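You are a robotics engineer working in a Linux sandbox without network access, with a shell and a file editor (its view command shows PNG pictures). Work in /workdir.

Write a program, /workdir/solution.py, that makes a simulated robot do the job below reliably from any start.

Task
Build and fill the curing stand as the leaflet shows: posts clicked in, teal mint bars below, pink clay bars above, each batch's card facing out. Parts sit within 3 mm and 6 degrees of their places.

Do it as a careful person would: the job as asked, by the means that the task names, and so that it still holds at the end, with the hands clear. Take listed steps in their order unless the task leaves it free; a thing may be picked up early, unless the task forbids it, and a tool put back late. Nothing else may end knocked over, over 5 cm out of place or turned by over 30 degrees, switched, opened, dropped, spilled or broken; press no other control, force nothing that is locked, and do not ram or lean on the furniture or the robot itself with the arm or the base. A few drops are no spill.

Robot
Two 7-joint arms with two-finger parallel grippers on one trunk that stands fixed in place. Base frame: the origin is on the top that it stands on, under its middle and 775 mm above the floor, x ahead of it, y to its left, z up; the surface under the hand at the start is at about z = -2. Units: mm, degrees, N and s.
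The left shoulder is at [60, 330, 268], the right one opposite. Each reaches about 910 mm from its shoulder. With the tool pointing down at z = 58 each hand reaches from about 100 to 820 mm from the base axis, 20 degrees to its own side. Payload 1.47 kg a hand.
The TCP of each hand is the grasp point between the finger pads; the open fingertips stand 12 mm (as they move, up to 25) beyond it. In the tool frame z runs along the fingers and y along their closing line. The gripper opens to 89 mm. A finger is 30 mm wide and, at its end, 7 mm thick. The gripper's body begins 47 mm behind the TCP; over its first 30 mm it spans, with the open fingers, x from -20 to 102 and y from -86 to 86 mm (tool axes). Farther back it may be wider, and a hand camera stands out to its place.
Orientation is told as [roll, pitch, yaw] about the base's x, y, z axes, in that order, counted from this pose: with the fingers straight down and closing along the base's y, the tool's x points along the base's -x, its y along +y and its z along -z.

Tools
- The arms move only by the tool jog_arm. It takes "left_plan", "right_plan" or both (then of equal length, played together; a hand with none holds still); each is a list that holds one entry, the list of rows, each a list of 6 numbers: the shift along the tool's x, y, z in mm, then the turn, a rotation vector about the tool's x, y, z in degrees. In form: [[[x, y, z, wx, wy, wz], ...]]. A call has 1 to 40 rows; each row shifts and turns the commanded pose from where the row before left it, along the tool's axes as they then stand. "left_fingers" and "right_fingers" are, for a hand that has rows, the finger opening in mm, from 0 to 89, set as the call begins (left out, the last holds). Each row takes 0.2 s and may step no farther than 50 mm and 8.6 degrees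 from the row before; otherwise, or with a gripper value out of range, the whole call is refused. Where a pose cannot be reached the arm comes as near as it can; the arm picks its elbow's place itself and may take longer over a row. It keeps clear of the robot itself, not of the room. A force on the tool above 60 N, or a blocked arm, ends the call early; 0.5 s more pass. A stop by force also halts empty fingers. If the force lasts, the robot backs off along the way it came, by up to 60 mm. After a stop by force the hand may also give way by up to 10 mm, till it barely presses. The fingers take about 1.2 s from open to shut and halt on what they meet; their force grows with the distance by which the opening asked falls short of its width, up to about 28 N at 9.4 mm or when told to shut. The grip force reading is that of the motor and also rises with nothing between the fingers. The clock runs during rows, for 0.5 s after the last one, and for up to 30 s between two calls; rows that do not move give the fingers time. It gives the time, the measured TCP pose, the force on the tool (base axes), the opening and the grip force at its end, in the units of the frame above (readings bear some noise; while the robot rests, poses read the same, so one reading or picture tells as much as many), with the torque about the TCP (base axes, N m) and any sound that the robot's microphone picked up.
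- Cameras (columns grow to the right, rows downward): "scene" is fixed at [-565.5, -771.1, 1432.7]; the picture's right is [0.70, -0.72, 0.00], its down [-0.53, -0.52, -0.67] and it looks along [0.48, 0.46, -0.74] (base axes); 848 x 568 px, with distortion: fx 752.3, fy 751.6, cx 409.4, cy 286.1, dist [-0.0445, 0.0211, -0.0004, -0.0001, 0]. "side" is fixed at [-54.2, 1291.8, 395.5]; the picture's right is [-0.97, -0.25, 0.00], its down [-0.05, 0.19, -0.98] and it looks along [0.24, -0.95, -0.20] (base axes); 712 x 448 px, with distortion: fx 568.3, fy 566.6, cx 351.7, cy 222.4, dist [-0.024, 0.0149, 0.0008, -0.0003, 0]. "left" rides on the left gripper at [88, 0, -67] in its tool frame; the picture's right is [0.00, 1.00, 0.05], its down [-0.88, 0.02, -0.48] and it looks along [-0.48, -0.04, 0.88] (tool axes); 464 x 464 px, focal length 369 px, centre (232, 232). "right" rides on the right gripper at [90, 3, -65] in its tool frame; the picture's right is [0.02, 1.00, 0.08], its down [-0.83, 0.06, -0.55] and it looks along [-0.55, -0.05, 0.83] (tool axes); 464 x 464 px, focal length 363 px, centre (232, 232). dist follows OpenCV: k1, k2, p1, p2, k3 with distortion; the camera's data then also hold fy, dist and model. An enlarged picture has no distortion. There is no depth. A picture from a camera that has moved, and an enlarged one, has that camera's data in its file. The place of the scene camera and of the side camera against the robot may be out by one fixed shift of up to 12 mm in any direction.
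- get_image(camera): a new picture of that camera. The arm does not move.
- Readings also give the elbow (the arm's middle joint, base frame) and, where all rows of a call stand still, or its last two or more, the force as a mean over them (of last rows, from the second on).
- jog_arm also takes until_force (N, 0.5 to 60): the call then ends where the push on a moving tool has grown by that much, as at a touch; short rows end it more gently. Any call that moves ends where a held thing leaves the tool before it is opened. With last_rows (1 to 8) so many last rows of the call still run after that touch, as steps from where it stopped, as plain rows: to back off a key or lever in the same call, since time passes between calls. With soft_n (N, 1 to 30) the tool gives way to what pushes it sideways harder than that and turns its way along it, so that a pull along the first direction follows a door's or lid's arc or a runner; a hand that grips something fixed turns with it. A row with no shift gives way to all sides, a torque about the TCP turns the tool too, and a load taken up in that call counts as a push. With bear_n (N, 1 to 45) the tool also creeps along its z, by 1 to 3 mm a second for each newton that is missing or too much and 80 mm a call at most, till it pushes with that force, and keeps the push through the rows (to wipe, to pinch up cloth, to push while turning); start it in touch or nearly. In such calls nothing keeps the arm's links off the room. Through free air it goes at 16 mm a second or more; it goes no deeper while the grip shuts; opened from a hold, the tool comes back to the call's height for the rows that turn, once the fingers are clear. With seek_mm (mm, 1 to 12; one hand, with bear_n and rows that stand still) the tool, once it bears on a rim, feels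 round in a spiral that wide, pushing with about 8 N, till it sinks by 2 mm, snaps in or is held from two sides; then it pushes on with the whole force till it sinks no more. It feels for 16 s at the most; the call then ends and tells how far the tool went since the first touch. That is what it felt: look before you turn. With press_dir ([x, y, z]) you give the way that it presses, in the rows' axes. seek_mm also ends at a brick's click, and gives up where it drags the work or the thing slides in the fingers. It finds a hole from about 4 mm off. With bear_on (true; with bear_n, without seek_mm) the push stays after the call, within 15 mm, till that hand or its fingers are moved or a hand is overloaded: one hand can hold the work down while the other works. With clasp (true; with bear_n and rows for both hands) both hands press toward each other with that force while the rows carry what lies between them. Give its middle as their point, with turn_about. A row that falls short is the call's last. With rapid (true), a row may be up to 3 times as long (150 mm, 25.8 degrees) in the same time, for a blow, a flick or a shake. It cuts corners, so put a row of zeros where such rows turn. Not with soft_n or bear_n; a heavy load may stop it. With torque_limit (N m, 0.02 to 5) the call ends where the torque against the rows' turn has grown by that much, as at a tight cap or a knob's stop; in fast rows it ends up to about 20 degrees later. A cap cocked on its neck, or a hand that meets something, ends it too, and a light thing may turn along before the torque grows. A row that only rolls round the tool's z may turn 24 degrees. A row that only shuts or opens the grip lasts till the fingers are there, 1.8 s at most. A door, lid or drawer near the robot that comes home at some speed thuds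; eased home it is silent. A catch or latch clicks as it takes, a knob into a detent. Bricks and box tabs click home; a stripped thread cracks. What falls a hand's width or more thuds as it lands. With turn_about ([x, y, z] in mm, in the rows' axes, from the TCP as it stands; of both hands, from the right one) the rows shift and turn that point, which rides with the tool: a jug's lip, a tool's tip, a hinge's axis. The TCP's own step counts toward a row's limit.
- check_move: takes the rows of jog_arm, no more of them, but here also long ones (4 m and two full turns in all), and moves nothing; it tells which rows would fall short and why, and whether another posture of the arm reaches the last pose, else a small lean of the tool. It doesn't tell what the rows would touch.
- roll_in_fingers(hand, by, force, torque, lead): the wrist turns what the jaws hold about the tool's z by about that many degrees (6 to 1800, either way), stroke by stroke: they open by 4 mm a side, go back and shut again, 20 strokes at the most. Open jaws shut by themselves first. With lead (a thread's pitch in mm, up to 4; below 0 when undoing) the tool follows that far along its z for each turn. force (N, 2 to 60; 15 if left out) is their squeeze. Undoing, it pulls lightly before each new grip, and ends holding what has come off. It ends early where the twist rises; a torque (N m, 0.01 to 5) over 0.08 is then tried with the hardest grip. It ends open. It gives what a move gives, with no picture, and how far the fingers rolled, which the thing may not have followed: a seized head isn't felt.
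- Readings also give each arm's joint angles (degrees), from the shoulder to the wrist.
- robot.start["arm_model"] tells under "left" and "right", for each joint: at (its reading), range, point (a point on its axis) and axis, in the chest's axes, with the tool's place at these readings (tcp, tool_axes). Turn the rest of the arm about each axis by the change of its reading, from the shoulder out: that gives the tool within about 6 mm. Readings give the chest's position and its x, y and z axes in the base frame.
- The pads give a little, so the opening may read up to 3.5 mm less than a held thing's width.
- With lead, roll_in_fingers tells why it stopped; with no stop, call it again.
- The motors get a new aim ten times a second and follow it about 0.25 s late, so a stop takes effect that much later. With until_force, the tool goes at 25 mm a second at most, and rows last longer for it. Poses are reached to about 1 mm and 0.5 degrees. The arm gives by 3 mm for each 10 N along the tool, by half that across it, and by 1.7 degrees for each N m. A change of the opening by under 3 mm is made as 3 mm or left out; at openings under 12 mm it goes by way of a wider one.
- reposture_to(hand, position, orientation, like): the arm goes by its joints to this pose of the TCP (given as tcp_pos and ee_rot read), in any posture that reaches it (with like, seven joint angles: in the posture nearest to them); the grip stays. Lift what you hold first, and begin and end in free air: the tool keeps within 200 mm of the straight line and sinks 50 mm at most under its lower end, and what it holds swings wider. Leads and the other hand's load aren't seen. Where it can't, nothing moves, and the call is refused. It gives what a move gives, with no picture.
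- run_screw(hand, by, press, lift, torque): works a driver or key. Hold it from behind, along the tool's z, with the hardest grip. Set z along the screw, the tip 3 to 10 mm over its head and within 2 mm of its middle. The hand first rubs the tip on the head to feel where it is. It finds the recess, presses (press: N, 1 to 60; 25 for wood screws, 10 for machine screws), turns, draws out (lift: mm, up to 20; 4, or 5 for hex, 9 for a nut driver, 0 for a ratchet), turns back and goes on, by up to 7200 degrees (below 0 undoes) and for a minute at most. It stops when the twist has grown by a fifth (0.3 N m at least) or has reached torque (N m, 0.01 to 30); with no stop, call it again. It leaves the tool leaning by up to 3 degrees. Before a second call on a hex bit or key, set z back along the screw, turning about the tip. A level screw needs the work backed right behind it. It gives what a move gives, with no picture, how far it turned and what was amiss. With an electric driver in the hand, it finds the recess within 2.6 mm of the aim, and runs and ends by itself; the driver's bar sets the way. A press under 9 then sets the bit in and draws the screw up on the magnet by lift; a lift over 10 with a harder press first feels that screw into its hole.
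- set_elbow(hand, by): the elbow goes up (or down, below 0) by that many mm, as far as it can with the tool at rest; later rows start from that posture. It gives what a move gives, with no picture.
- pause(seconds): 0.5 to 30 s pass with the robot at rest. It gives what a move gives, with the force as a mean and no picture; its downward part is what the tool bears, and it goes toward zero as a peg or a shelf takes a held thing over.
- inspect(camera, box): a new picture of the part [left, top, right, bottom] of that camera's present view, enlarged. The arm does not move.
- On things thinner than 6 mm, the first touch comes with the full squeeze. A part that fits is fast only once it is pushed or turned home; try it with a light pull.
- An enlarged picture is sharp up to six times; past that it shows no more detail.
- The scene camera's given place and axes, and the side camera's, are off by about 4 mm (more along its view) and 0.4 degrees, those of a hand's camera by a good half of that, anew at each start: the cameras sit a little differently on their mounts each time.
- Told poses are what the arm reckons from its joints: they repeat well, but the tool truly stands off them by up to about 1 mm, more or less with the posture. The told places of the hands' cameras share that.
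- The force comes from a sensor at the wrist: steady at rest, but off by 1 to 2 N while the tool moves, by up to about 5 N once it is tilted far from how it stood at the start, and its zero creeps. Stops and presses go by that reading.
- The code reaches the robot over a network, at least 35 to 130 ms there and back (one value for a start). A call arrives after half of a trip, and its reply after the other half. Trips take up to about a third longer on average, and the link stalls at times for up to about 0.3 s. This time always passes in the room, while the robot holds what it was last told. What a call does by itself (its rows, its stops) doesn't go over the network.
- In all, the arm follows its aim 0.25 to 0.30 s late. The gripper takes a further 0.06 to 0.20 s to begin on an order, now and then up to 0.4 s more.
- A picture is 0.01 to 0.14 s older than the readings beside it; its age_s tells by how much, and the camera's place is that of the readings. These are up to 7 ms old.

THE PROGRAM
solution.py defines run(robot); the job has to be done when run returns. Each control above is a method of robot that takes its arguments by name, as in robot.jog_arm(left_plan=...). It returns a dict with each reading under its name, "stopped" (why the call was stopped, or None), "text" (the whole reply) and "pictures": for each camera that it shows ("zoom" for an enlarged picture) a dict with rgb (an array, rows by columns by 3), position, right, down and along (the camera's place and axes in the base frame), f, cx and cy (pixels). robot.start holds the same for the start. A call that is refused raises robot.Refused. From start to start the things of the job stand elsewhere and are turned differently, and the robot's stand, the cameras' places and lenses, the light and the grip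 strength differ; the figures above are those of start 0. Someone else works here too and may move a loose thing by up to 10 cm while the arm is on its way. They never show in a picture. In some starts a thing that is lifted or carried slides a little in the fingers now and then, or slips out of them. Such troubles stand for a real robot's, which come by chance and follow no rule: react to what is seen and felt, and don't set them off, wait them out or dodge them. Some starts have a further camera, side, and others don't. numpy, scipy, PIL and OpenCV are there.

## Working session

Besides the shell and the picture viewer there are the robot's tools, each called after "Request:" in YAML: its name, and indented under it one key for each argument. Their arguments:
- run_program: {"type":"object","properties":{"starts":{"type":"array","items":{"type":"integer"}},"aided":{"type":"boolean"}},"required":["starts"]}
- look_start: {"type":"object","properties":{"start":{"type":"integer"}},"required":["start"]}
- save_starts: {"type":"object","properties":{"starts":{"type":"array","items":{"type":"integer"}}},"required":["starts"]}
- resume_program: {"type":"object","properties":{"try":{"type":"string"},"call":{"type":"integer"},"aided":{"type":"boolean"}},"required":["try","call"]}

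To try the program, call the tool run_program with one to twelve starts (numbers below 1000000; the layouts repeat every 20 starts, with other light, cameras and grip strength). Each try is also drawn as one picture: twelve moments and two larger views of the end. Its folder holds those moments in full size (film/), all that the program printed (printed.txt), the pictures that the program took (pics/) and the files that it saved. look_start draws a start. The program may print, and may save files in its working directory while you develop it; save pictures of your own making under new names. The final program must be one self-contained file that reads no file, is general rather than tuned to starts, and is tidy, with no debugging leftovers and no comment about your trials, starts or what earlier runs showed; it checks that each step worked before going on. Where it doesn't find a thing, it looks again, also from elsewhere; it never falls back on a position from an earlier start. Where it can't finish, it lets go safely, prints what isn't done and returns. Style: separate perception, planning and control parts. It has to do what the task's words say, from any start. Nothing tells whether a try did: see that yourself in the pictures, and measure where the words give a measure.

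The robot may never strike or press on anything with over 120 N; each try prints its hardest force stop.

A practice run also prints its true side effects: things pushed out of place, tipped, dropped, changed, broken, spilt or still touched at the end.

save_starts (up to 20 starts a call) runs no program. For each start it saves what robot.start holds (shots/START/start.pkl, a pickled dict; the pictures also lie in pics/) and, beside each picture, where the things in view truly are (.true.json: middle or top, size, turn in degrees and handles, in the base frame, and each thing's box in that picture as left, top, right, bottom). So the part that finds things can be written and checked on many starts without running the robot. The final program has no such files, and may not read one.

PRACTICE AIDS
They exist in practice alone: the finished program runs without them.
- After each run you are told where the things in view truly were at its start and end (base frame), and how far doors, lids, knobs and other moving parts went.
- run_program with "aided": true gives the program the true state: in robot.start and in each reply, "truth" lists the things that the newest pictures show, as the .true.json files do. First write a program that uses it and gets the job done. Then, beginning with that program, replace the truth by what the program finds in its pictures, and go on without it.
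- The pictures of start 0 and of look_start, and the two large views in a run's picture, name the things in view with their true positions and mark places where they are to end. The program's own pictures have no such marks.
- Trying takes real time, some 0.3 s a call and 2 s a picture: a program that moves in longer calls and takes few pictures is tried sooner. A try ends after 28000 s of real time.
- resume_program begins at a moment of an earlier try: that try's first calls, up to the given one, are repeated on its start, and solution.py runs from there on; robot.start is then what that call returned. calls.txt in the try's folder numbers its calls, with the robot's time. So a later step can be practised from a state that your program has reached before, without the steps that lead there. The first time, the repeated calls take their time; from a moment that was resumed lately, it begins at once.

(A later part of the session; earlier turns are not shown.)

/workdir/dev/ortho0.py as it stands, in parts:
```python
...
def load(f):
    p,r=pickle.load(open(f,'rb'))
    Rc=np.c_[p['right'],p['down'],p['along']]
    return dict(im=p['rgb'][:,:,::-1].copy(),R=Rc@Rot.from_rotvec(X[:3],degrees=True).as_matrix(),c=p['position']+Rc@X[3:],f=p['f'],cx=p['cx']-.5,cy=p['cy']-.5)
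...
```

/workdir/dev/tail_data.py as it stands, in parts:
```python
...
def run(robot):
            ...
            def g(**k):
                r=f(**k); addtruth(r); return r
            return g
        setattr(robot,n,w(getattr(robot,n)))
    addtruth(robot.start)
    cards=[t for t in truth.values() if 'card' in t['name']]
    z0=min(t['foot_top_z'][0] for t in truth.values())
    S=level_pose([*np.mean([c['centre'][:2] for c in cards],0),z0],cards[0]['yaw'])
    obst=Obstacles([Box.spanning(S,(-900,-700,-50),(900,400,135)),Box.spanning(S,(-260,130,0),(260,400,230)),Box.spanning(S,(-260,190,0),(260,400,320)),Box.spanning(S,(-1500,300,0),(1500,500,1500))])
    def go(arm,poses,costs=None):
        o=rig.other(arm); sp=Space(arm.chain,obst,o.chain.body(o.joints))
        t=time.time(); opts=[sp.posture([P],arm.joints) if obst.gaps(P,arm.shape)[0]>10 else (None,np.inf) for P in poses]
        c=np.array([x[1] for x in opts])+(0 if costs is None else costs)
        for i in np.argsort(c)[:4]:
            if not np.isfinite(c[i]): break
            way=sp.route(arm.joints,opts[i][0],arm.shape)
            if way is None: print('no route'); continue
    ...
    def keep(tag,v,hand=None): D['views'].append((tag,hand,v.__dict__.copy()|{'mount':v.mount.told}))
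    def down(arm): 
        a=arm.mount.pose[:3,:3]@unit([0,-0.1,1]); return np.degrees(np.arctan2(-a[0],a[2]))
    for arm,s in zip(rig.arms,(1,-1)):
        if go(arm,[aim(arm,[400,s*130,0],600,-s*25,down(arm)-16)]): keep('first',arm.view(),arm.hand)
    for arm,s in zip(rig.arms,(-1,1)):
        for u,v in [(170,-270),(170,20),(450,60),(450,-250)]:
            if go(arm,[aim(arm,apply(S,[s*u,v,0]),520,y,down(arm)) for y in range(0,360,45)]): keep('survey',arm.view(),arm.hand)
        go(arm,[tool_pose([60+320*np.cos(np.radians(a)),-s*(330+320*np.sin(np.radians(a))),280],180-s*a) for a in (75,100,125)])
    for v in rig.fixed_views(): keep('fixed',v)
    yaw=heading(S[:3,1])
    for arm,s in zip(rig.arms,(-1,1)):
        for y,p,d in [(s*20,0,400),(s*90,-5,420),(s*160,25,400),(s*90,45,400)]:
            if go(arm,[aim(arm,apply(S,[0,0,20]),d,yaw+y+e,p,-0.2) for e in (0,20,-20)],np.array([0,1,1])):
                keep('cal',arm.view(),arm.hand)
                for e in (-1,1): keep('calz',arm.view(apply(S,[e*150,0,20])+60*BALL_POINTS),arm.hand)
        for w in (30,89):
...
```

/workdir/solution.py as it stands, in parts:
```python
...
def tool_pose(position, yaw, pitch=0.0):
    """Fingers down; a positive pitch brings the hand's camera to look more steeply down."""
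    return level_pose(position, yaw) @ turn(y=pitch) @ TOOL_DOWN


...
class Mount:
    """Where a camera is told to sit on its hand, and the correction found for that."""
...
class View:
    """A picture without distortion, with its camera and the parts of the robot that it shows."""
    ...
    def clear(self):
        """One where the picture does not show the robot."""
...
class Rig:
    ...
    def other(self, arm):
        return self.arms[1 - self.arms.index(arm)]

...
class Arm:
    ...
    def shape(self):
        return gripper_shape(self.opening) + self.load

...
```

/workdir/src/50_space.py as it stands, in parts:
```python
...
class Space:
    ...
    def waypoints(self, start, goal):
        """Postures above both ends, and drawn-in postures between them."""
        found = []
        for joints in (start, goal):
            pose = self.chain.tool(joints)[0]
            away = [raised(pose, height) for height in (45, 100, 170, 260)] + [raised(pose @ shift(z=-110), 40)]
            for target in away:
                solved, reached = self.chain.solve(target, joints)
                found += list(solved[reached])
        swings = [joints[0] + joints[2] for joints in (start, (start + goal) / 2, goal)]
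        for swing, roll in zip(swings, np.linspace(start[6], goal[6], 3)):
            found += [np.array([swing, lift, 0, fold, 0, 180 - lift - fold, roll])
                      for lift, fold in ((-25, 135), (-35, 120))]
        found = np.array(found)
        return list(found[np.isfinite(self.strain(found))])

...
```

```bash
cd /workdir; sed -i 's/for lift, fold in ((-25, 135), (-35, 120))/for lift, fold in ((-25, 135), (-45, 120))/' src/50_space.py
python3 - <<'E'
s=open('dev/tail_data.py').read()
s=s.replace("tool_pose([60+320*np.cos(np.radians(a)),-s*(330+320*np.sin(np.radians(a))),280],180-s*a) for a in (75,100,125)]","tool_pose([60+220*np.cos(np.radians(a)),-s*(330+220*np.sin(np.radians(a))),420],180-s*a+y) for a in (80,105,130) for y in (0,90,-90)]")
s=s.replace("(-1500,300,0)","(-1500,330,0)")
open('dev/tail_data.py','w').write(s)
E
cat src/{00_head,10_geometry,20_robot_model,21_chain,30_view,50_space,60_arm}.py dev/tail_data.py > solution.py
cat > dev/lib.py <<'E'
import glob,pickle,sys,os,time
_skip=os.environ.get('SKIP','')
for _f in sorted(glob.glob('/workdir/src/*.py')):
    exec(compile(open(_f).read(),_f,'exec'))
np.set_printoptions(precision=2,suppress=True,linewidth=170)
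def load_data(path):
    D=pickle.load(open(path,'rb')); mounts={}; V=[]
    for tag,hand,d in D['views']:
        v=View.__new__(View); v.__dict__.update(d); v.mount=mounts.setdefault(hand,Mount(d['mount'])) if hand else Mount(); v.tag=tag; v.hand=hand; V.append(v)
    D['views']=V; D['mounts']=mounts; D['start']=int(path.split('start')[1].split('/')[0]); return D
def data_paths():
    d={}
    for p in sorted(glob.glob('/workdir/runs/*/data.pkl')): d[int(p.split('start')[1].split('/')[0])]=p
    return dict(sorted(d.items()))
def sheet(ims,cols,name='v/a.png',sc=1.0):
    h,w=ims[0].shape[:2]; ims=[cv2.resize(i if i.ndim==3 else np.dstack([i]*3),(int(w*sc),int(h*sc)),interpolation=cv2.INTER_AREA if sc<1 else cv2.INTER_CUBIC) for i in ims]
    while len(ims)%cols: ims.append(ims[0]*0)
    cv2.imwrite('/workdir/'+name,np.vstack([np.hstack(ims[i:i+cols]) for i in range(0,len(ims),cols)])[:,:,::-1])
E
python3 -c "
exec(open('dev/lib.py').read())
D=load_data(data_paths()[9])
sheet([(v.rgb*(0.5+0.5*v.clear[...,None])+(1-v.clear[...,None])*[0,0,60]).astype(np.uint8) for v in D['views'] if v.tag in('first','survey')],5,sc=0.8)
"
```

```text
(no output)
```

View /workdir/v/a.png

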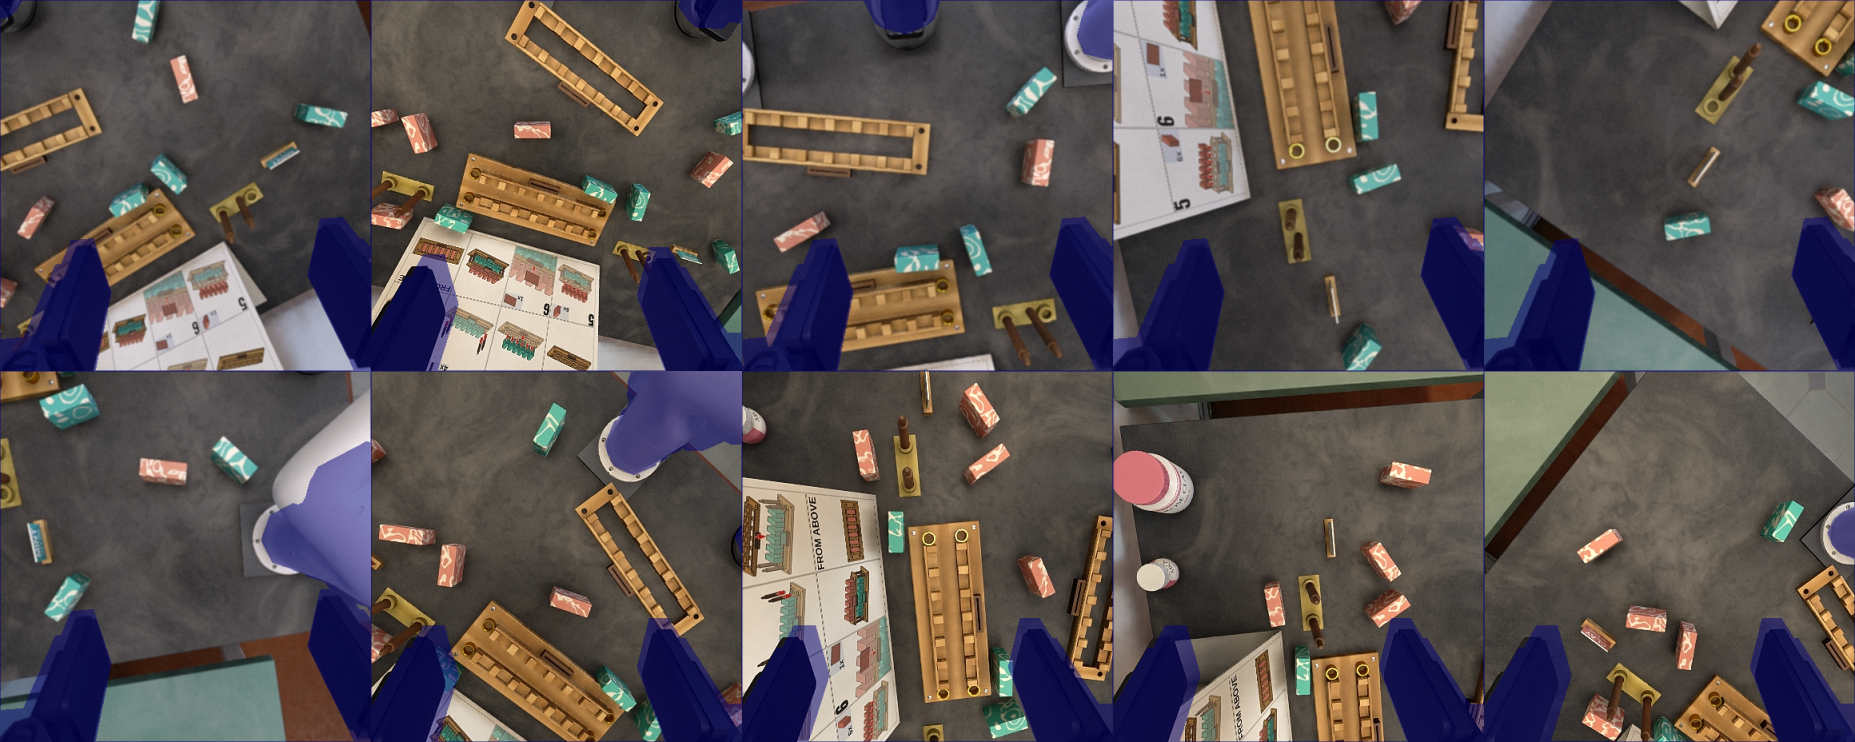

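Request:
run_program:
  starts: [0,1,2,3,4,5,6,7,8,10]
  aided: true

```text
start 0: the program ran to its end; ended at 94 s after 86 calls; force stops 0; side effects: none; picture: runs/008_start0/film.png
truly, at the start (base frame, mm): upper shelf middle [241.0, 34.0, 9.0], turned -95.0 degrees; mint soap bar middle [480.0, -347.0, 27.0], turned -5.0 degrees; mint soap bar middle [283.0, -261.0, 27.0], turned -161.0 degrees; mint soap bar middle [186.0, 390.0, 27.0], turned -25.0 degrees; mint soap bar middle [236.0, -287.0, 27.0], turned 170.0 degrees; mint soap bar middle [66.0, -215.0, 27.0], turned 153.0 degrees; mint soap bar middle [363.0, -201.0, 27.0], turned -158.0 degrees; mint card middle [418.0, 413.0, 24.0], turned -93.0 degrees; clay soap bar middle [204.0, 272.0, 27.0], turned -112.0 degrees; clay soap bar middle [347.0, 281.0, 27.0], turned 88.0 degrees; clay soap bar middle [477.0, 421.0, 27.0], turned 7.0 degrees; clay soap bar middle [552.0, -190.0, 27.0], turned -82.0 degrees; clay soap bar middle [128.0, 204.0, 27.0], turned 163.0 degrees; clay soap bar middle [294.0, 235.0, 27.0], turned -155.0 degrees; clay card middle [381.0, -312.0, 24.0], turned -93.0 degrees; shelf post middle [456.0, 270.0, 64.0], turned -93.0 degrees
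truly, at the end (base frame, mm): upper shelf middle [241.0, 34.0, 9.0], turned -95.0 degrees; mint soap bar middle [480.0, -347.0, 27.0], turned -5.0 degrees; mint soap bar middle [283.0, -261.0, 27.0], turned -161.0 degrees; mint soap bar middle [186.0, 390.0, 27.0], turned -25.0 degrees; mint soap bar middle [236.0, -287.0, 27.0], turned 170.0 degrees; mint soap bar middle [66.0, -215.0, 27.0], turned 153.0 degrees; mint soap bar middle [363.0, -201.0, 27.0], turned -158.0 degrees; mint card middle [418.0, 413.0, 24.0], turned -93.0 degrees; clay soap bar middle [204.0, 272.0, 27.0], turned -112.0 degrees; clay soap bar middle [347.0, 281.0, 27.0], turned 88.0 degrees; clay soap bar middle [477.0, 421.0, 27.0], turned 7.0 degrees; clay soap bar middle [552.0, -190.0, 27.0], turned -82.0 degrees; clay soap bar middle [128.0, 204.0, 27.0], turned 163.0 degrees; clay soap bar middle [294.0, 235.0, 27.0], turned -155.0 degrees; clay card middle [381.0, -312.0, 24.0], turned -93.0 degrees; shelf post middle [456.0, 270.0, 64.0], turned -93.0 degrees

start 1: the program ran to its end; ended at 93 s after 86 calls; force stops 0; side effects: none; picture: runs/008_start1/film.png
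truly, at the start (base frame, mm): upper shelf middle [123.0, 1.0, 3.0], turned -96.0 degrees; mint soap bar middle [186.0, 247.0, 21.0], turned -71.0 degrees; mint soap bar middle [213.0, -384.0, 21.0], turned 105.0 degrees; mint soap bar middle [369.0, 450.0, 21.0], turned 1.0 degrees; mint soap bar middle [217.0, 403.0, 21.0], turned -87.0 degrees; mint soap bar middle [330.0, 152.0, 21.0], turned 18.0 degrees; mint soap bar middle [401.0, -286.0, 21.0], turned -161.0 degrees; mint card middle [470.0, 444.0, 19.0], turned -92.0 degrees; clay soap bar middle [320.0, 33.0, 21.0], turned -17.0 degrees; clay soap bar middle [520.0, 540.0, 21.0], turned 49.0 degrees; clay soap bar middle [305.0, -374.0, 21.0], turned -30.0 degrees; clay soap bar middle [404.0, 261.0, 21.0], turned 76.0 degrees; clay soap bar middle [287.0, -50.0, 21.0], turned -36.0 degrees; clay soap bar middle [572.0, -246.0, 21.0], turned 48.0 degrees; clay card middle [440.0, -393.0, 19.0], turned -92.0 degrees; shelf post middle [507.0, 281.0, 60.0], turned -92.0 degrees
truly, at the end (base frame, mm): upper shelf middle [123.0, 1.0, 3.0], turned -96.0 degrees; mint soap bar middle [186.0, 247.0, 21.0], turned -71.0 degrees; mint soap bar middle [213.0, -384.0, 21.0], turned 105.0 degrees; mint soap bar middle [369.0, 450.0, 21.0], turned 1.0 degrees; mint soap bar middle [217.0, 403.0, 21.0], turned -87.0 degrees; mint soap bar middle [330.0, 152.0, 21.0], turned 18.0 degrees; mint soap bar middle [401.0, -286.0, 21.0], turned -161.0 degrees; mint card middle [470.0, 444.0, 19.0], turned -92.0 degrees; clay soap bar middle [320.0, 33.0, 21.0], turned -17.0 degrees; clay soap bar middle [520.0, 540.0, 21.0], turned 49.0 degrees; clay soap bar middle [305.0, -374.0, 21.0], turned -30.0 degrees;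 clay soap bar middle [404.0, 261.0, 21.0], turned 76.0 degrees; clay soap bar middle [287.0, -50.0, 21.0], turned -36.0 degrees; clay soap bar middle [572.0, -246.0, 21.0], turned 48.0 degrees; clay card middle [440.0, -393.0, 19.0], turned -92.0 degrees; shelf post middle [507.0, 281.0, 60.0], turned -92.0 degrees

start 2: the program ran to its end; ended at 83 s after 86 calls; force stops 0; side effects: none; picture: runs/008_start2/film.png
truly, at the start (base frame, mm): upper shelf middle [247.0, 91.0, 4.0], turned -45.0 degrees; mint soap bar middle [638.0, -334.0, 23.0], turned 40.0 degrees; mint soap bar middle [588.0, 508.0, 23.0], turned 180.0 degrees; mint soap bar middle [308.0, 404.0, 23.0], turned -118.0 degrees; mint soap bar middle [203.0, 297.0, 23.0], turned 178.0 degrees; mint soap bar middle [496.0, -269.0, 23.0], turned -163.0 degrees; mint soap bar middle [326.0, 339.0, 23.0], turned -127.0 degrees; mint card middle [481.0, 434.0, 20.0], turned -86.0 degrees; clay soap bar middle [288.0, -133.0, 23.0], turned 135.0 degrees; clay soap bar middle [400.0, -277.0, 23.0], turned -51.0 degrees; clay soap bar middle [209.0, -332.0, 23.0], turned 99.0 degrees; clay soap bar middle [388.0, 523.0, 23.0], turned 114.0 degrees; clay soap bar middle [478.0, -389.0, 23.0], turned 51.0 degrees; clay soap bar middle [441.0, 285.0, 23.0], turned 71.0 degrees; clay card middle [530.0, -355.0, 20.0], turned -86.0 degrees; shelf post middle [544.0, 305.0, 62.0], turned -98.0 degrees
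truly, at the end (base frame, mm): upper shelf middle [247.0, 91.0, 4.0], turned -45.0 degrees; mint soap bar middle [638.0, -334.0, 23.0], turned 40.0 degrees; mint soap bar middle [588.0, 508.0, 23.0], turned 180.0 degrees; mint soap bar middle [308.0, 404.0, 23.0], turned -118.0 degrees; mint soap bar middle [203.0, 297.0, 23.0], turned 178.0 degrees; mint soap bar middle [496.0, -269.0, 23.0], turned -163.0 degrees; mint soap bar middle [326.0, 339.0, 23.0], turned -127.0 degrees; mint card middle [481.0, 434.0, 20.0], turned -86.0 degrees; clay soap bar middle [288.0, -133.0, 23.0], turned 135.0 degrees; clay soap bar middle [400.0, -277.0, 23.0], turned -51.0 degrees; clay soap bar middle [209.0, -332.0, 23.0], turned 99.0 degrees; clay soap bar middle [388.0, 523.0, 23.0], turned 114.0 degrees; clay soap bar middle [478.0, -389.0, 23.0], turned 51.0 degrees; clay soap bar middle [441.0, 285.0, 23.0], turned 71.0 degrees; clay card middle [530.0, -355.0, 20.0], turned -86.0 degrees; shelf post middle [544.0, 305.0, 62.0], turned -98.0 degrees

start 3: the program ran to its end; ended at 95 s after 91 calls; force stops 0; side effects: none; picture: runs/008_start3/film.png
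truly, at the start (base frame, mm): upper shelf middle [181.0, -232.0, 1.0], turned -80.0 degrees; mint soap bar middle [202.0, -451.0, 18.0], turned 29.0 degrees; mint soap bar middle [313.0, -145.0, 18.0], turned -96.0 degrees; mint soap bar middle [387.0, -590.0, 18.0], turned -156.0 degrees; mint soap bar middle [339.0, -305.0, 18.0], turned 117.0 degrees; mint soap bar middle [491.0, 268.0, 18.0], turned -74.0 degrees; mint soap bar middle [451.0, 44.0, 18.0], turned -77.0 degrees; mint card middle [444.0, 220.0, 15.0], turned -85.0 degrees; clay soap bar middle [386.0, 135.0, 18.0], turned 27.0 degrees; clay soap bar middle [601.0, -656.0, 18.0], turned 108.0 degrees; clay soap bar middle [331.0, -636.0, 18.0], turned 2.0 degrees; clay soap bar middle [347.0, 1.0, 18.0], turned -49.0 degrees; clay soap bar middle [213.0, 89.0, 18.0], turned 87.0 degrees; clay soap bar middle [305.0, -476.0, 18.0], turned -10.0 degrees; clay card middle [519.0, -571.0, 15.0], turned -85.0 degrees; shelf post middle [503.0, 72.0, 54.0], turned -85.0 degrees
truly, at the end (base frame, mm): upper shelf middle [181.0, -232.0, 1.0], turned -80.0 degrees; mint soap bar middle [202.0, -451.0, 18.0], turned 29.0 degrees; mint soap bar middle [313.0, -145.0, 18.0], turned -96.0 degrees; mint soap bar middle [387.0, -590.0, 18.0], turned -156.0 degrees; mint soap bar middle [339.0, -305.0, 18.0], turned 117.0 degrees; mint soap bar middle [491.0, 268.0, 18.0], turned -74.0 degrees; mint soap bar middle [451.0, 44.0, 18.0], turned -77.0 degrees; mint card middle [444.0, 220.0, 15.0], turned -85.0 degrees; clay soap bar middle [386.0, 135.0, 18.0], turned 27.0 degrees; clay soap bar middle [601.0, -656.0, 18.0], turned 108.0 degrees; clay soap bar middle [331.0, -636.0, 18.0], turned 2.0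 degrees; clay soap bar middle [347.0, 1.0, 18.0], turned -49.0 degrees; clay soap bar middle [213.0, 89.0, 18.0], turned 87.0 degrees; clay soap bar middle [305.0, -476.0, 18.0], turned -10.0 degrees; clay card middle [519.0, -571.0, 15.0], turned -85.0 degrees; shelf post middle [503.0, 72.0, 54.0], turned -85.0 degrees

start 4: the program ran to its end; ended at 107 s after 90 calls; force stops 0; side effects: none; picture: runs/008_start4/film.png
truly, at the start (base frame, mm): upper shelf middle [220.0, 89.0, 9.0], turned -71.0 degrees; mint soap bar middle [302.0, 381.0, 25.0], turned -36.0 degrees; mint soap bar middle [323.0, 490.0, 25.0], turned 91.0 degrees; mint soap bar middle [379.0, 428.0, 25.0], turned 2.0 degrees; mint soap bar middle [441.0, -45.0, 25.0], turned 83.0 degrees; mint soap bar middle [399.0, -335.0, 25.0], turned -58.0 degrees; mint soap bar middle [105.0, -189.0, 25.0], turned -7.0 degrees; mint card middle [439.0, 529.0, 23.0], turned -94.0 degrees; clay soap bar middle [569.0, 582.0, 25.0], turned -87.0 degrees; clay soap bar middle [237.0, 379.0, 25.0], turned -174.0 degrees; clay soap bar middle [243.0, -146.0, 25.0], turned -151.0 degrees; clay soap bar middle [507.0, -163.0, 25.0], turned 167.0 degrees; clay soap bar middle [325.0, -119.0, 25.0], turned 75.0 degrees; clay soap bar middle [547.0, 431.0, 25.0], turned 5.0 degrees; clay card middle [380.0, -226.0, 23.0], turned -94.0 degrees; shelf post middle [469.0, 382.0, 61.0], turned -94.0 degrees
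truly, at the end (base frame, mm): upper shelf middle [220.0, 89.0, 9.0], turned -71.0 degrees; mint soap bar middle [302.0, 381.0, 25.0], turned -36.0 degrees; mint soap bar middle [323.0, 490.0, 25.0], turned 91.0 degrees; mint soap bar middle [379.0, 428.0, 25.0], turned 2.0 degrees; mint soap bar middle [441.0, -45.0, 25.0], turned 83.0 degrees; mint soap bar middle [399.0, -335.0, 25.0], turned -58.0 degrees; mint soap bar middle [105.0, -189.0, 25.0], turned -7.0 degrees; mint card middle [439.0, 529.0, 23.0], turned -94.0 degrees; clay soap bar middle [569.0, 582.0, 25.0], turned -87.0 degrees; clay soap bar middle [237.0, 379.0, 25.0], turned -174.0 degrees; clay soap bar middle [243.0, -146.0, 25.0], turned -151.0 degrees; clay soap bar middle [507.0, -163.0, 25.0], turned 167.0 degrees; clay soap bar middle [325.0, -119.0, 25.0], turned 75.0 degrees; clay soap bar middle [547.0, 431.0, 25.0], turned 5.0 degrees; clay card middle [380.0, -226.0, 23.0], turned -94.0 degrees; shelf post middle [469.0, 382.0, 61.0], turned -94.0 degrees

start 5: the program ran to its end; ended at 108 s after 92 calls; force stops 0; side effects: none; picture: runs/008_start5/film.png
truly, at the start (base frame, mm): upper shelf middle [272.0, 179.0, 9.0], turned -96.0 degrees; mint soap bar middle [156.0, 190.0, 25.0], turned 142.0 degrees; mint soap bar middle [561.0, 589.0, 25.0], turned 13.0 degrees; mint soap bar middle [264.0, -59.0, 25.0], turned -109.0 degrees; mint soap bar middle [384.0, 437.0, 25.0], turned 138.0 degrees; mint soap bar middle [361.0, -120.0, 25.0], turned 89.0 degrees; mint soap bar middle [101.0, -28.0, 25.0], turned -54.0 degrees; mint card middle [440.0, 574.0, 23.0], turned -92.0 degrees; clay soap bar middle [193.0, 386.0, 25.0], turned 73.0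 degrees; clay soap bar middle [340.0, 683.0, 25.0], turned -58.0 degrees; clay soap bar middle [356.0, 555.0, 25.0], turned -116.0 degrees; clay soap bar middle [318.0, -243.0, 25.0], turned -114.0 degrees; clay soap bar middle [122.0, -106.0, 25.0], turned 23.0 degrees; clay soap bar middle [211.0, -289.0, 25.0], turned 157.0 degrees; clay card middle [408.0, -192.0, 23.0], turned -92.0 degrees; shelf post middle [477.0, 425.0, 58.0], turned -92.0 degrees
truly, at the end (base frame, mm): upper shelf middle [272.0, 179.0, 9.0], turned -96.0 degrees; mint soap bar middle [156.0, 190.0, 25.0], turned 142.0 degrees; mint soap bar middle [561.0, 589.0, 25.0], turned 13.0 degrees; mint soap bar middle [264.0, -59.0, 25.0], turned -109.0 degrees; mint soap bar middle [384.0, 437.0, 25.0], turned 138.0 degrees; mint soap bar middle [361.0, -120.0, 25.0], turned 89.0 degrees; mint soap bar middle [101.0, -28.0, 25.0], turned -54.0 degrees; mint card middle [440.0, 574.0, 23.0], turned -92.0 degrees; clay soap bar middle [193.0, 386.0, 25.0], turned 73.0 degrees; clay soap bar middle [340.0, 683.0, 25.0], turned -58.0 degrees; clay soap bar middle [356.0, 555.0, 25.0], turned -116.0 degrees; clay soap bar middle [318.0, -243.0, 25.0], turned -114.0 degrees; clay soap bar middle [122.0, -106.0, 25.0], turned 23.0 degrees; clay soap bar middle [211.0, -289.0, 25.0], turned 157.0 degrees; clay card middle [408.0, -192.0, 23.0], turned -92.0 degrees; shelf post middle [477.0, 425.0, 58.0], turned -92.0 degrees

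start 6: the program ran to its end; ended at 95 s after 85 calls; force stops 0; side effects: none; picture: runs/008_start6/film.png
truly, at the start (base frame, mm): upper shelf middle [196.0, 61.0, 2.0], turned 83.0 degrees; mint soap bar middle [349.0, -247.0, 19.0], turned -113.0 degrees; mint soap bar middle [205.0, 393.0, 19.0], turned -154.0 degrees; mint soap bar middle [333.0, 503.0, 19.0], turned 37.0 degrees; mint soap bar middle [212.0, 322.0, 19.0], turned -62.0 degrees; mint soap bar middle [369.0, 298.0, 19.0], turned -177.0 degrees; mint soap bar middle [88.0, 464.0, 19.0], turned -23.0 degrees; mint card middle [389.0, 454.0, 17.0], turned -90.0 degrees; clay soap bar middle [288.0, 270.0, 19.0], turned -66.0 degrees; clay soap bar middle [503.0, -254.0, 19.0], turned 103.0 degrees; clay soap bar middle [290.0, -352.0, 19.0], turned 48.0 degrees; clay soap bar middle [153.0, -206.0, 19.0], turned -91.0 degrees; clay soap bar middle [460.0, -355.0, 19.0], turned 36.0 degrees; clay card middle [391.0, -324.0, 17.0], turned -90.0 degrees; shelf post middle [435.0, 306.0, 56.0], turned -90.0 degrees; shelf post middle [435.0, 369.0, 56.0], turned -90.0 degrees
truly, at the end (base frame, mm): upper shelf middle [196.0, 61.0, 2.0], turned 83.0 degrees; mint soap bar middle [349.0, -247.0, 19.0], turned -113.0 degrees; mint soap bar middle [205.0, 393.0, 19.0], turned -154.0 degrees; mint soap bar middle [333.0, 503.0, 19.0], turned 37.0 degrees; mint soap bar middle [212.0, 322.0, 19.0], turned -62.0 degrees; mint soap bar middle [369.0, 298.0, 19.0], turned -177.0 degrees; mint soap bar middle [88.0, 464.0, 19.0], turned -23.0 degrees; mint card middle [389.0, 454.0, 17.0], turned -90.0 degrees; clay soap bar middle [288.0, 270.0, 19.0], turned -66.0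 degrees; clay soap bar middle [277.0, -181.0, 19.0], turned -126.0 degrees; clay soap bar middle [503.0, -254.0, 19.0], turned 103.0 degrees; clay soap bar middle [290.0, -352.0, 19.0], turned 48.0 degrees; clay soap bar middle [153.0, -206.0, 19.0], turned -91.0 degrees; clay soap bar middle [460.0, -355.0, 19.0], turned 36.0 degrees; clay card middle [391.0, -324.0, 17.0], turned -90.0 degrees; shelf post middle [435.0, 306.0, 56.0], turned -90.0 degrees

start 7: the program ran to its end; ended at 83 s after 86 calls; force stops 0; side effects: none; picture: runs/008_start7/film.png
truly, at the start (base frame, mm): upper shelf middle [214.0, 93.0, 7.0], turned 3.0 degrees; mint soap bar middle [351.0, -109.0, 24.0], turned 98.0 degrees; mint soap bar middle [428.0, 342.0, 24.0], turned -109.0 degrees; mint soap bar middle [300.0, 452.0, 24.0], turned -6.0 degrees; mint soap bar middle [430.0, 438.0, 24.0], turned 34.0 degrees; mint soap bar middle [341.0, -381.0, 24.0], turned -40.0 degrees; mint soap bar middle [400.0, -236.0, 24.0], turned 34.0 degrees; mint card middle [509.0, 473.0, 21.0], turned -89.0 degrees; clay soap bar middle [301.0, -268.0, 24.0], turned -141.0 degrees; clay soap bar middle [305.0, 278.0, 24.0], turned 115.0 degrees; clay soap bar middle [719.0, 372.0, 24.0], turned -113.0 degrees; clay soap bar middle [510.0, -516.0, 24.0], turned -151.0 degrees; clay soap bar middle [604.0, -426.0, 24.0], turned 107.0 degrees; clay soap bar middle [413.0, 279.0, 24.0], turned -150.0 degrees; clay card middle [519.0, -391.0, 21.0], turned -89.0 degrees; shelf post middle [559.0, 309.0, 60.0], turned -89.0 degrees
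truly, at the end (base frame, mm): upper shelf middle [214.0, 93.0, 7.0], turned 3.0 degrees; mint soap bar middle [351.0, -109.0, 24.0], turned 98.0 degrees; mint soap bar middle [428.0, 342.0, 24.0], turned -109.0 degrees; mint soap bar middle [300.0, 452.0, 24.0], turned -6.0 degrees; mint soap bar middle [430.0, 438.0, 24.0], turned 34.0 degrees; mint soap bar middle [341.0, -381.0, 24.0], turned -40.0 degrees; mint soap bar middle [400.0, -236.0, 24.0], turned 34.0 degrees; mint card middle [509.0, 473.0, 21.0], turned -89.0 degrees; clay soap bar middle [301.0, -268.0, 24.0], turned -141.0 degrees; clay soap bar middle [305.0, 278.0, 24.0], turned 115.0 degrees; clay soap bar middle [719.0, 372.0, 24.0], turned -113.0 degrees; clay soap bar middle [510.0, -516.0, 24.0], turned -151.0 degrees; clay soap bar middle [604.0, -426.0, 24.0], turned 107.0 degrees; clay soap bar middle [413.0, 279.0, 24.0], turned -150.0 degrees; clay card middle [519.0, -391.0, 21.0], turned -89.0 degrees; shelf post middle [559.0, 309.0, 60.0], turned -89.0 degrees

start 8: the program ran to its end; ended at 90 s after 86 calls; force stops 0; side effects: none; picture: runs/008_start8/film.png
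truly, at the start (base frame, mm): upper shelf middle [259.0, 40.0, 1.0], turned 111.0 degrees; mint soap bar middle [236.0, 344.0, 17.0], turned -108.0 degrees; mint soap bar middle [432.0, 517.0, 17.0], turned -177.0 degrees; mint soap bar middle [258.0, -413.0, 17.0], turned 119.0 degrees; mint soap bar middle [498.0, 222.0, 17.0], turned 71.0 degrees; mint soap bar middle [272.0, 259.0, 17.0], turned -50.0 degrees; mint soap bar middle [650.0, 331.0, 17.0], turned -105.0 degrees; mint card middle [456.0, 428.0, 15.0], turned -90.0 degrees; clay soap bar middle [199.0, -285.0, 17.0], turned -3.0 degrees; clay soap bar middle [406.0, -298.0, 17.0], turned 135.0 degrees; clay soap bar middle [310.0, -222.0, 17.0], turned -13.0 degrees; clay soap bar middle [402.0, 369.0, 17.0], turned -145.0 degrees; clay soap bar middle [569.0, -370.0, 17.0], turned -127.0 degrees; clay soap bar middle [468.0, -198.0, 27.0], turned -76.0 degrees; clay card middle [461.0, -393.0, 15.0], turned -90.0 degrees; shelf post middle [502.0, 293.0, 53.0], turned -73.0 degrees
truly, at the end (base frame, mm): upper shelf middle [259.0, 40.0, 1.0], turned 111.0 degrees; mint soap bar middle [236.0, 344.0, 17.0], turned -108.0 degrees; mint soap bar middle [432.0, 517.0, 17.0], turned -177.0 degrees; mint soap bar middle [258.0, -413.0, 17.0], turned 119.0 degrees; mint soap bar middle [498.0, 222.0, 17.0], turned 71.0 degrees; mint soap bar middle [272.0, 259.0, 17.0], turned -50.0 degrees; mint soap bar middle [650.0, 331.0, 17.0], turned -105.0 degrees; mint card middle [456.0, 428.0, 15.0], turned -90.0 degrees; clay soap bar middle [199.0, -285.0, 17.0], turned -3.0 degrees; clay soap bar middle [406.0, -298.0, 17.0], turned 135.0 degrees; clay soap bar middle [310.0, -222.0, 17.0], turned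 -13.0 degrees; clay soap bar middle [402.0, 369.0, 17.0], turned -145.0 degrees; clay soap bar middle [569.0, -370.0, 17.0], turned -127.0 degrees; clay soap bar middle [468.0, -198.0, 27.0], turned -76.0 degrees; clay card middle [461.0, -393.0, 15.0], turned -90.0 degrees; shelf post middle [502.0, 293.0, 53.0], turned -73.0 degrees

start 10: the program ran to its end; ended at 92 s after 86 calls; force stops 0; side effects: none; picture: runs/008_start10/film.png
truly, at the start (base frame, mm): upper shelf middle [182.0, -74.0, 10.0], turned -71.0 degrees; mint soap bar middle [529.0, -258.0, 28.0], turned 23.0 degrees; mint soap bar middle [221.0, -307.0, 28.0], turned 84.0 degrees; mint soap bar middle [436.0, -366.0, 28.0], turned 161.0 degrees; mint soap bar middle [378.0, -203.0, 28.0], turned -1.0 degrees; mint soap bar middle [204.0, 317.0, 28.0], turned 76.0 degrees; mint soap bar middle [340.0, 58.0, 28.0], turned -151.0 degrees; mint card middle [467.0, 434.0, 25.0], turned -84.0 degrees; clay soap bar middle [708.0, 373.0, 28.0], turned 29.0 degrees; clay soap bar middle [381.0, -48.0, 28.0], turned 19.0 degrees; clay soap bar middle [552.0, -193.0, 28.0], turned 85.0 degrees; clay soap bar middle [319.0, 251.0, 28.0], turned 25.0 degrees; clay soap bar middle [402.0, 444.0, 28.0], turned -158.0 degrees; clay soap bar middle [42.0, 170.0, 28.0], turned 159.0 degrees; clay card middle [556.0, -420.0, 25.0], turned -84.0 degrees; shelf post middle [535.0, 275.0, 66.0], turned -84.0 degrees
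truly, at the end (base frame, mm): upper shelf middle [182.0, -74.0, 10.0], turned -71.0 degrees; mint soap bar middle [529.0, -258.0, 28.0], turned 23.0 degrees; mint soap bar middle [221.0, -307.0, 28.0], turned 84.0 degrees; mint soap bar middle [436.0, -366.0, 28.0], turned 161.0 degrees; mint soap bar middle [378.0, -203.0, 28.0], turned -1.0 degrees; mint soap bar middle [204.0, 317.0, 28.0], turned 76.0 degrees; mint soap bar middle [340.0, 58.0, 28.0], turned -151.0 degrees; mint card middle [467.0, 434.0, 25.0], turned -84.0 degrees; clay soap bar middle [708.0, 373.0, 28.0], turned 29.0 degrees; clay soap bar middle [381.0, -48.0, 28.0], turned 19.0 degrees; clay soap bar middle [552.0, -193.0, 28.0], turned 85.0 degrees; clay soap bar middle [319.0, 251.0, 28.0], turned 25.0 degrees; clay soap bar middle [402.0, 444.0, 28.0], turned -158.0 degrees; clay soap bar middle [42.0, 170.0, 28.0], turned 159.0 degrees; clay card middle [556.0, -420.0, 25.0], turned -84.0 degrees; shelf post middle [535.0, 275.0, 66.0], turned -84.0 degrees
```

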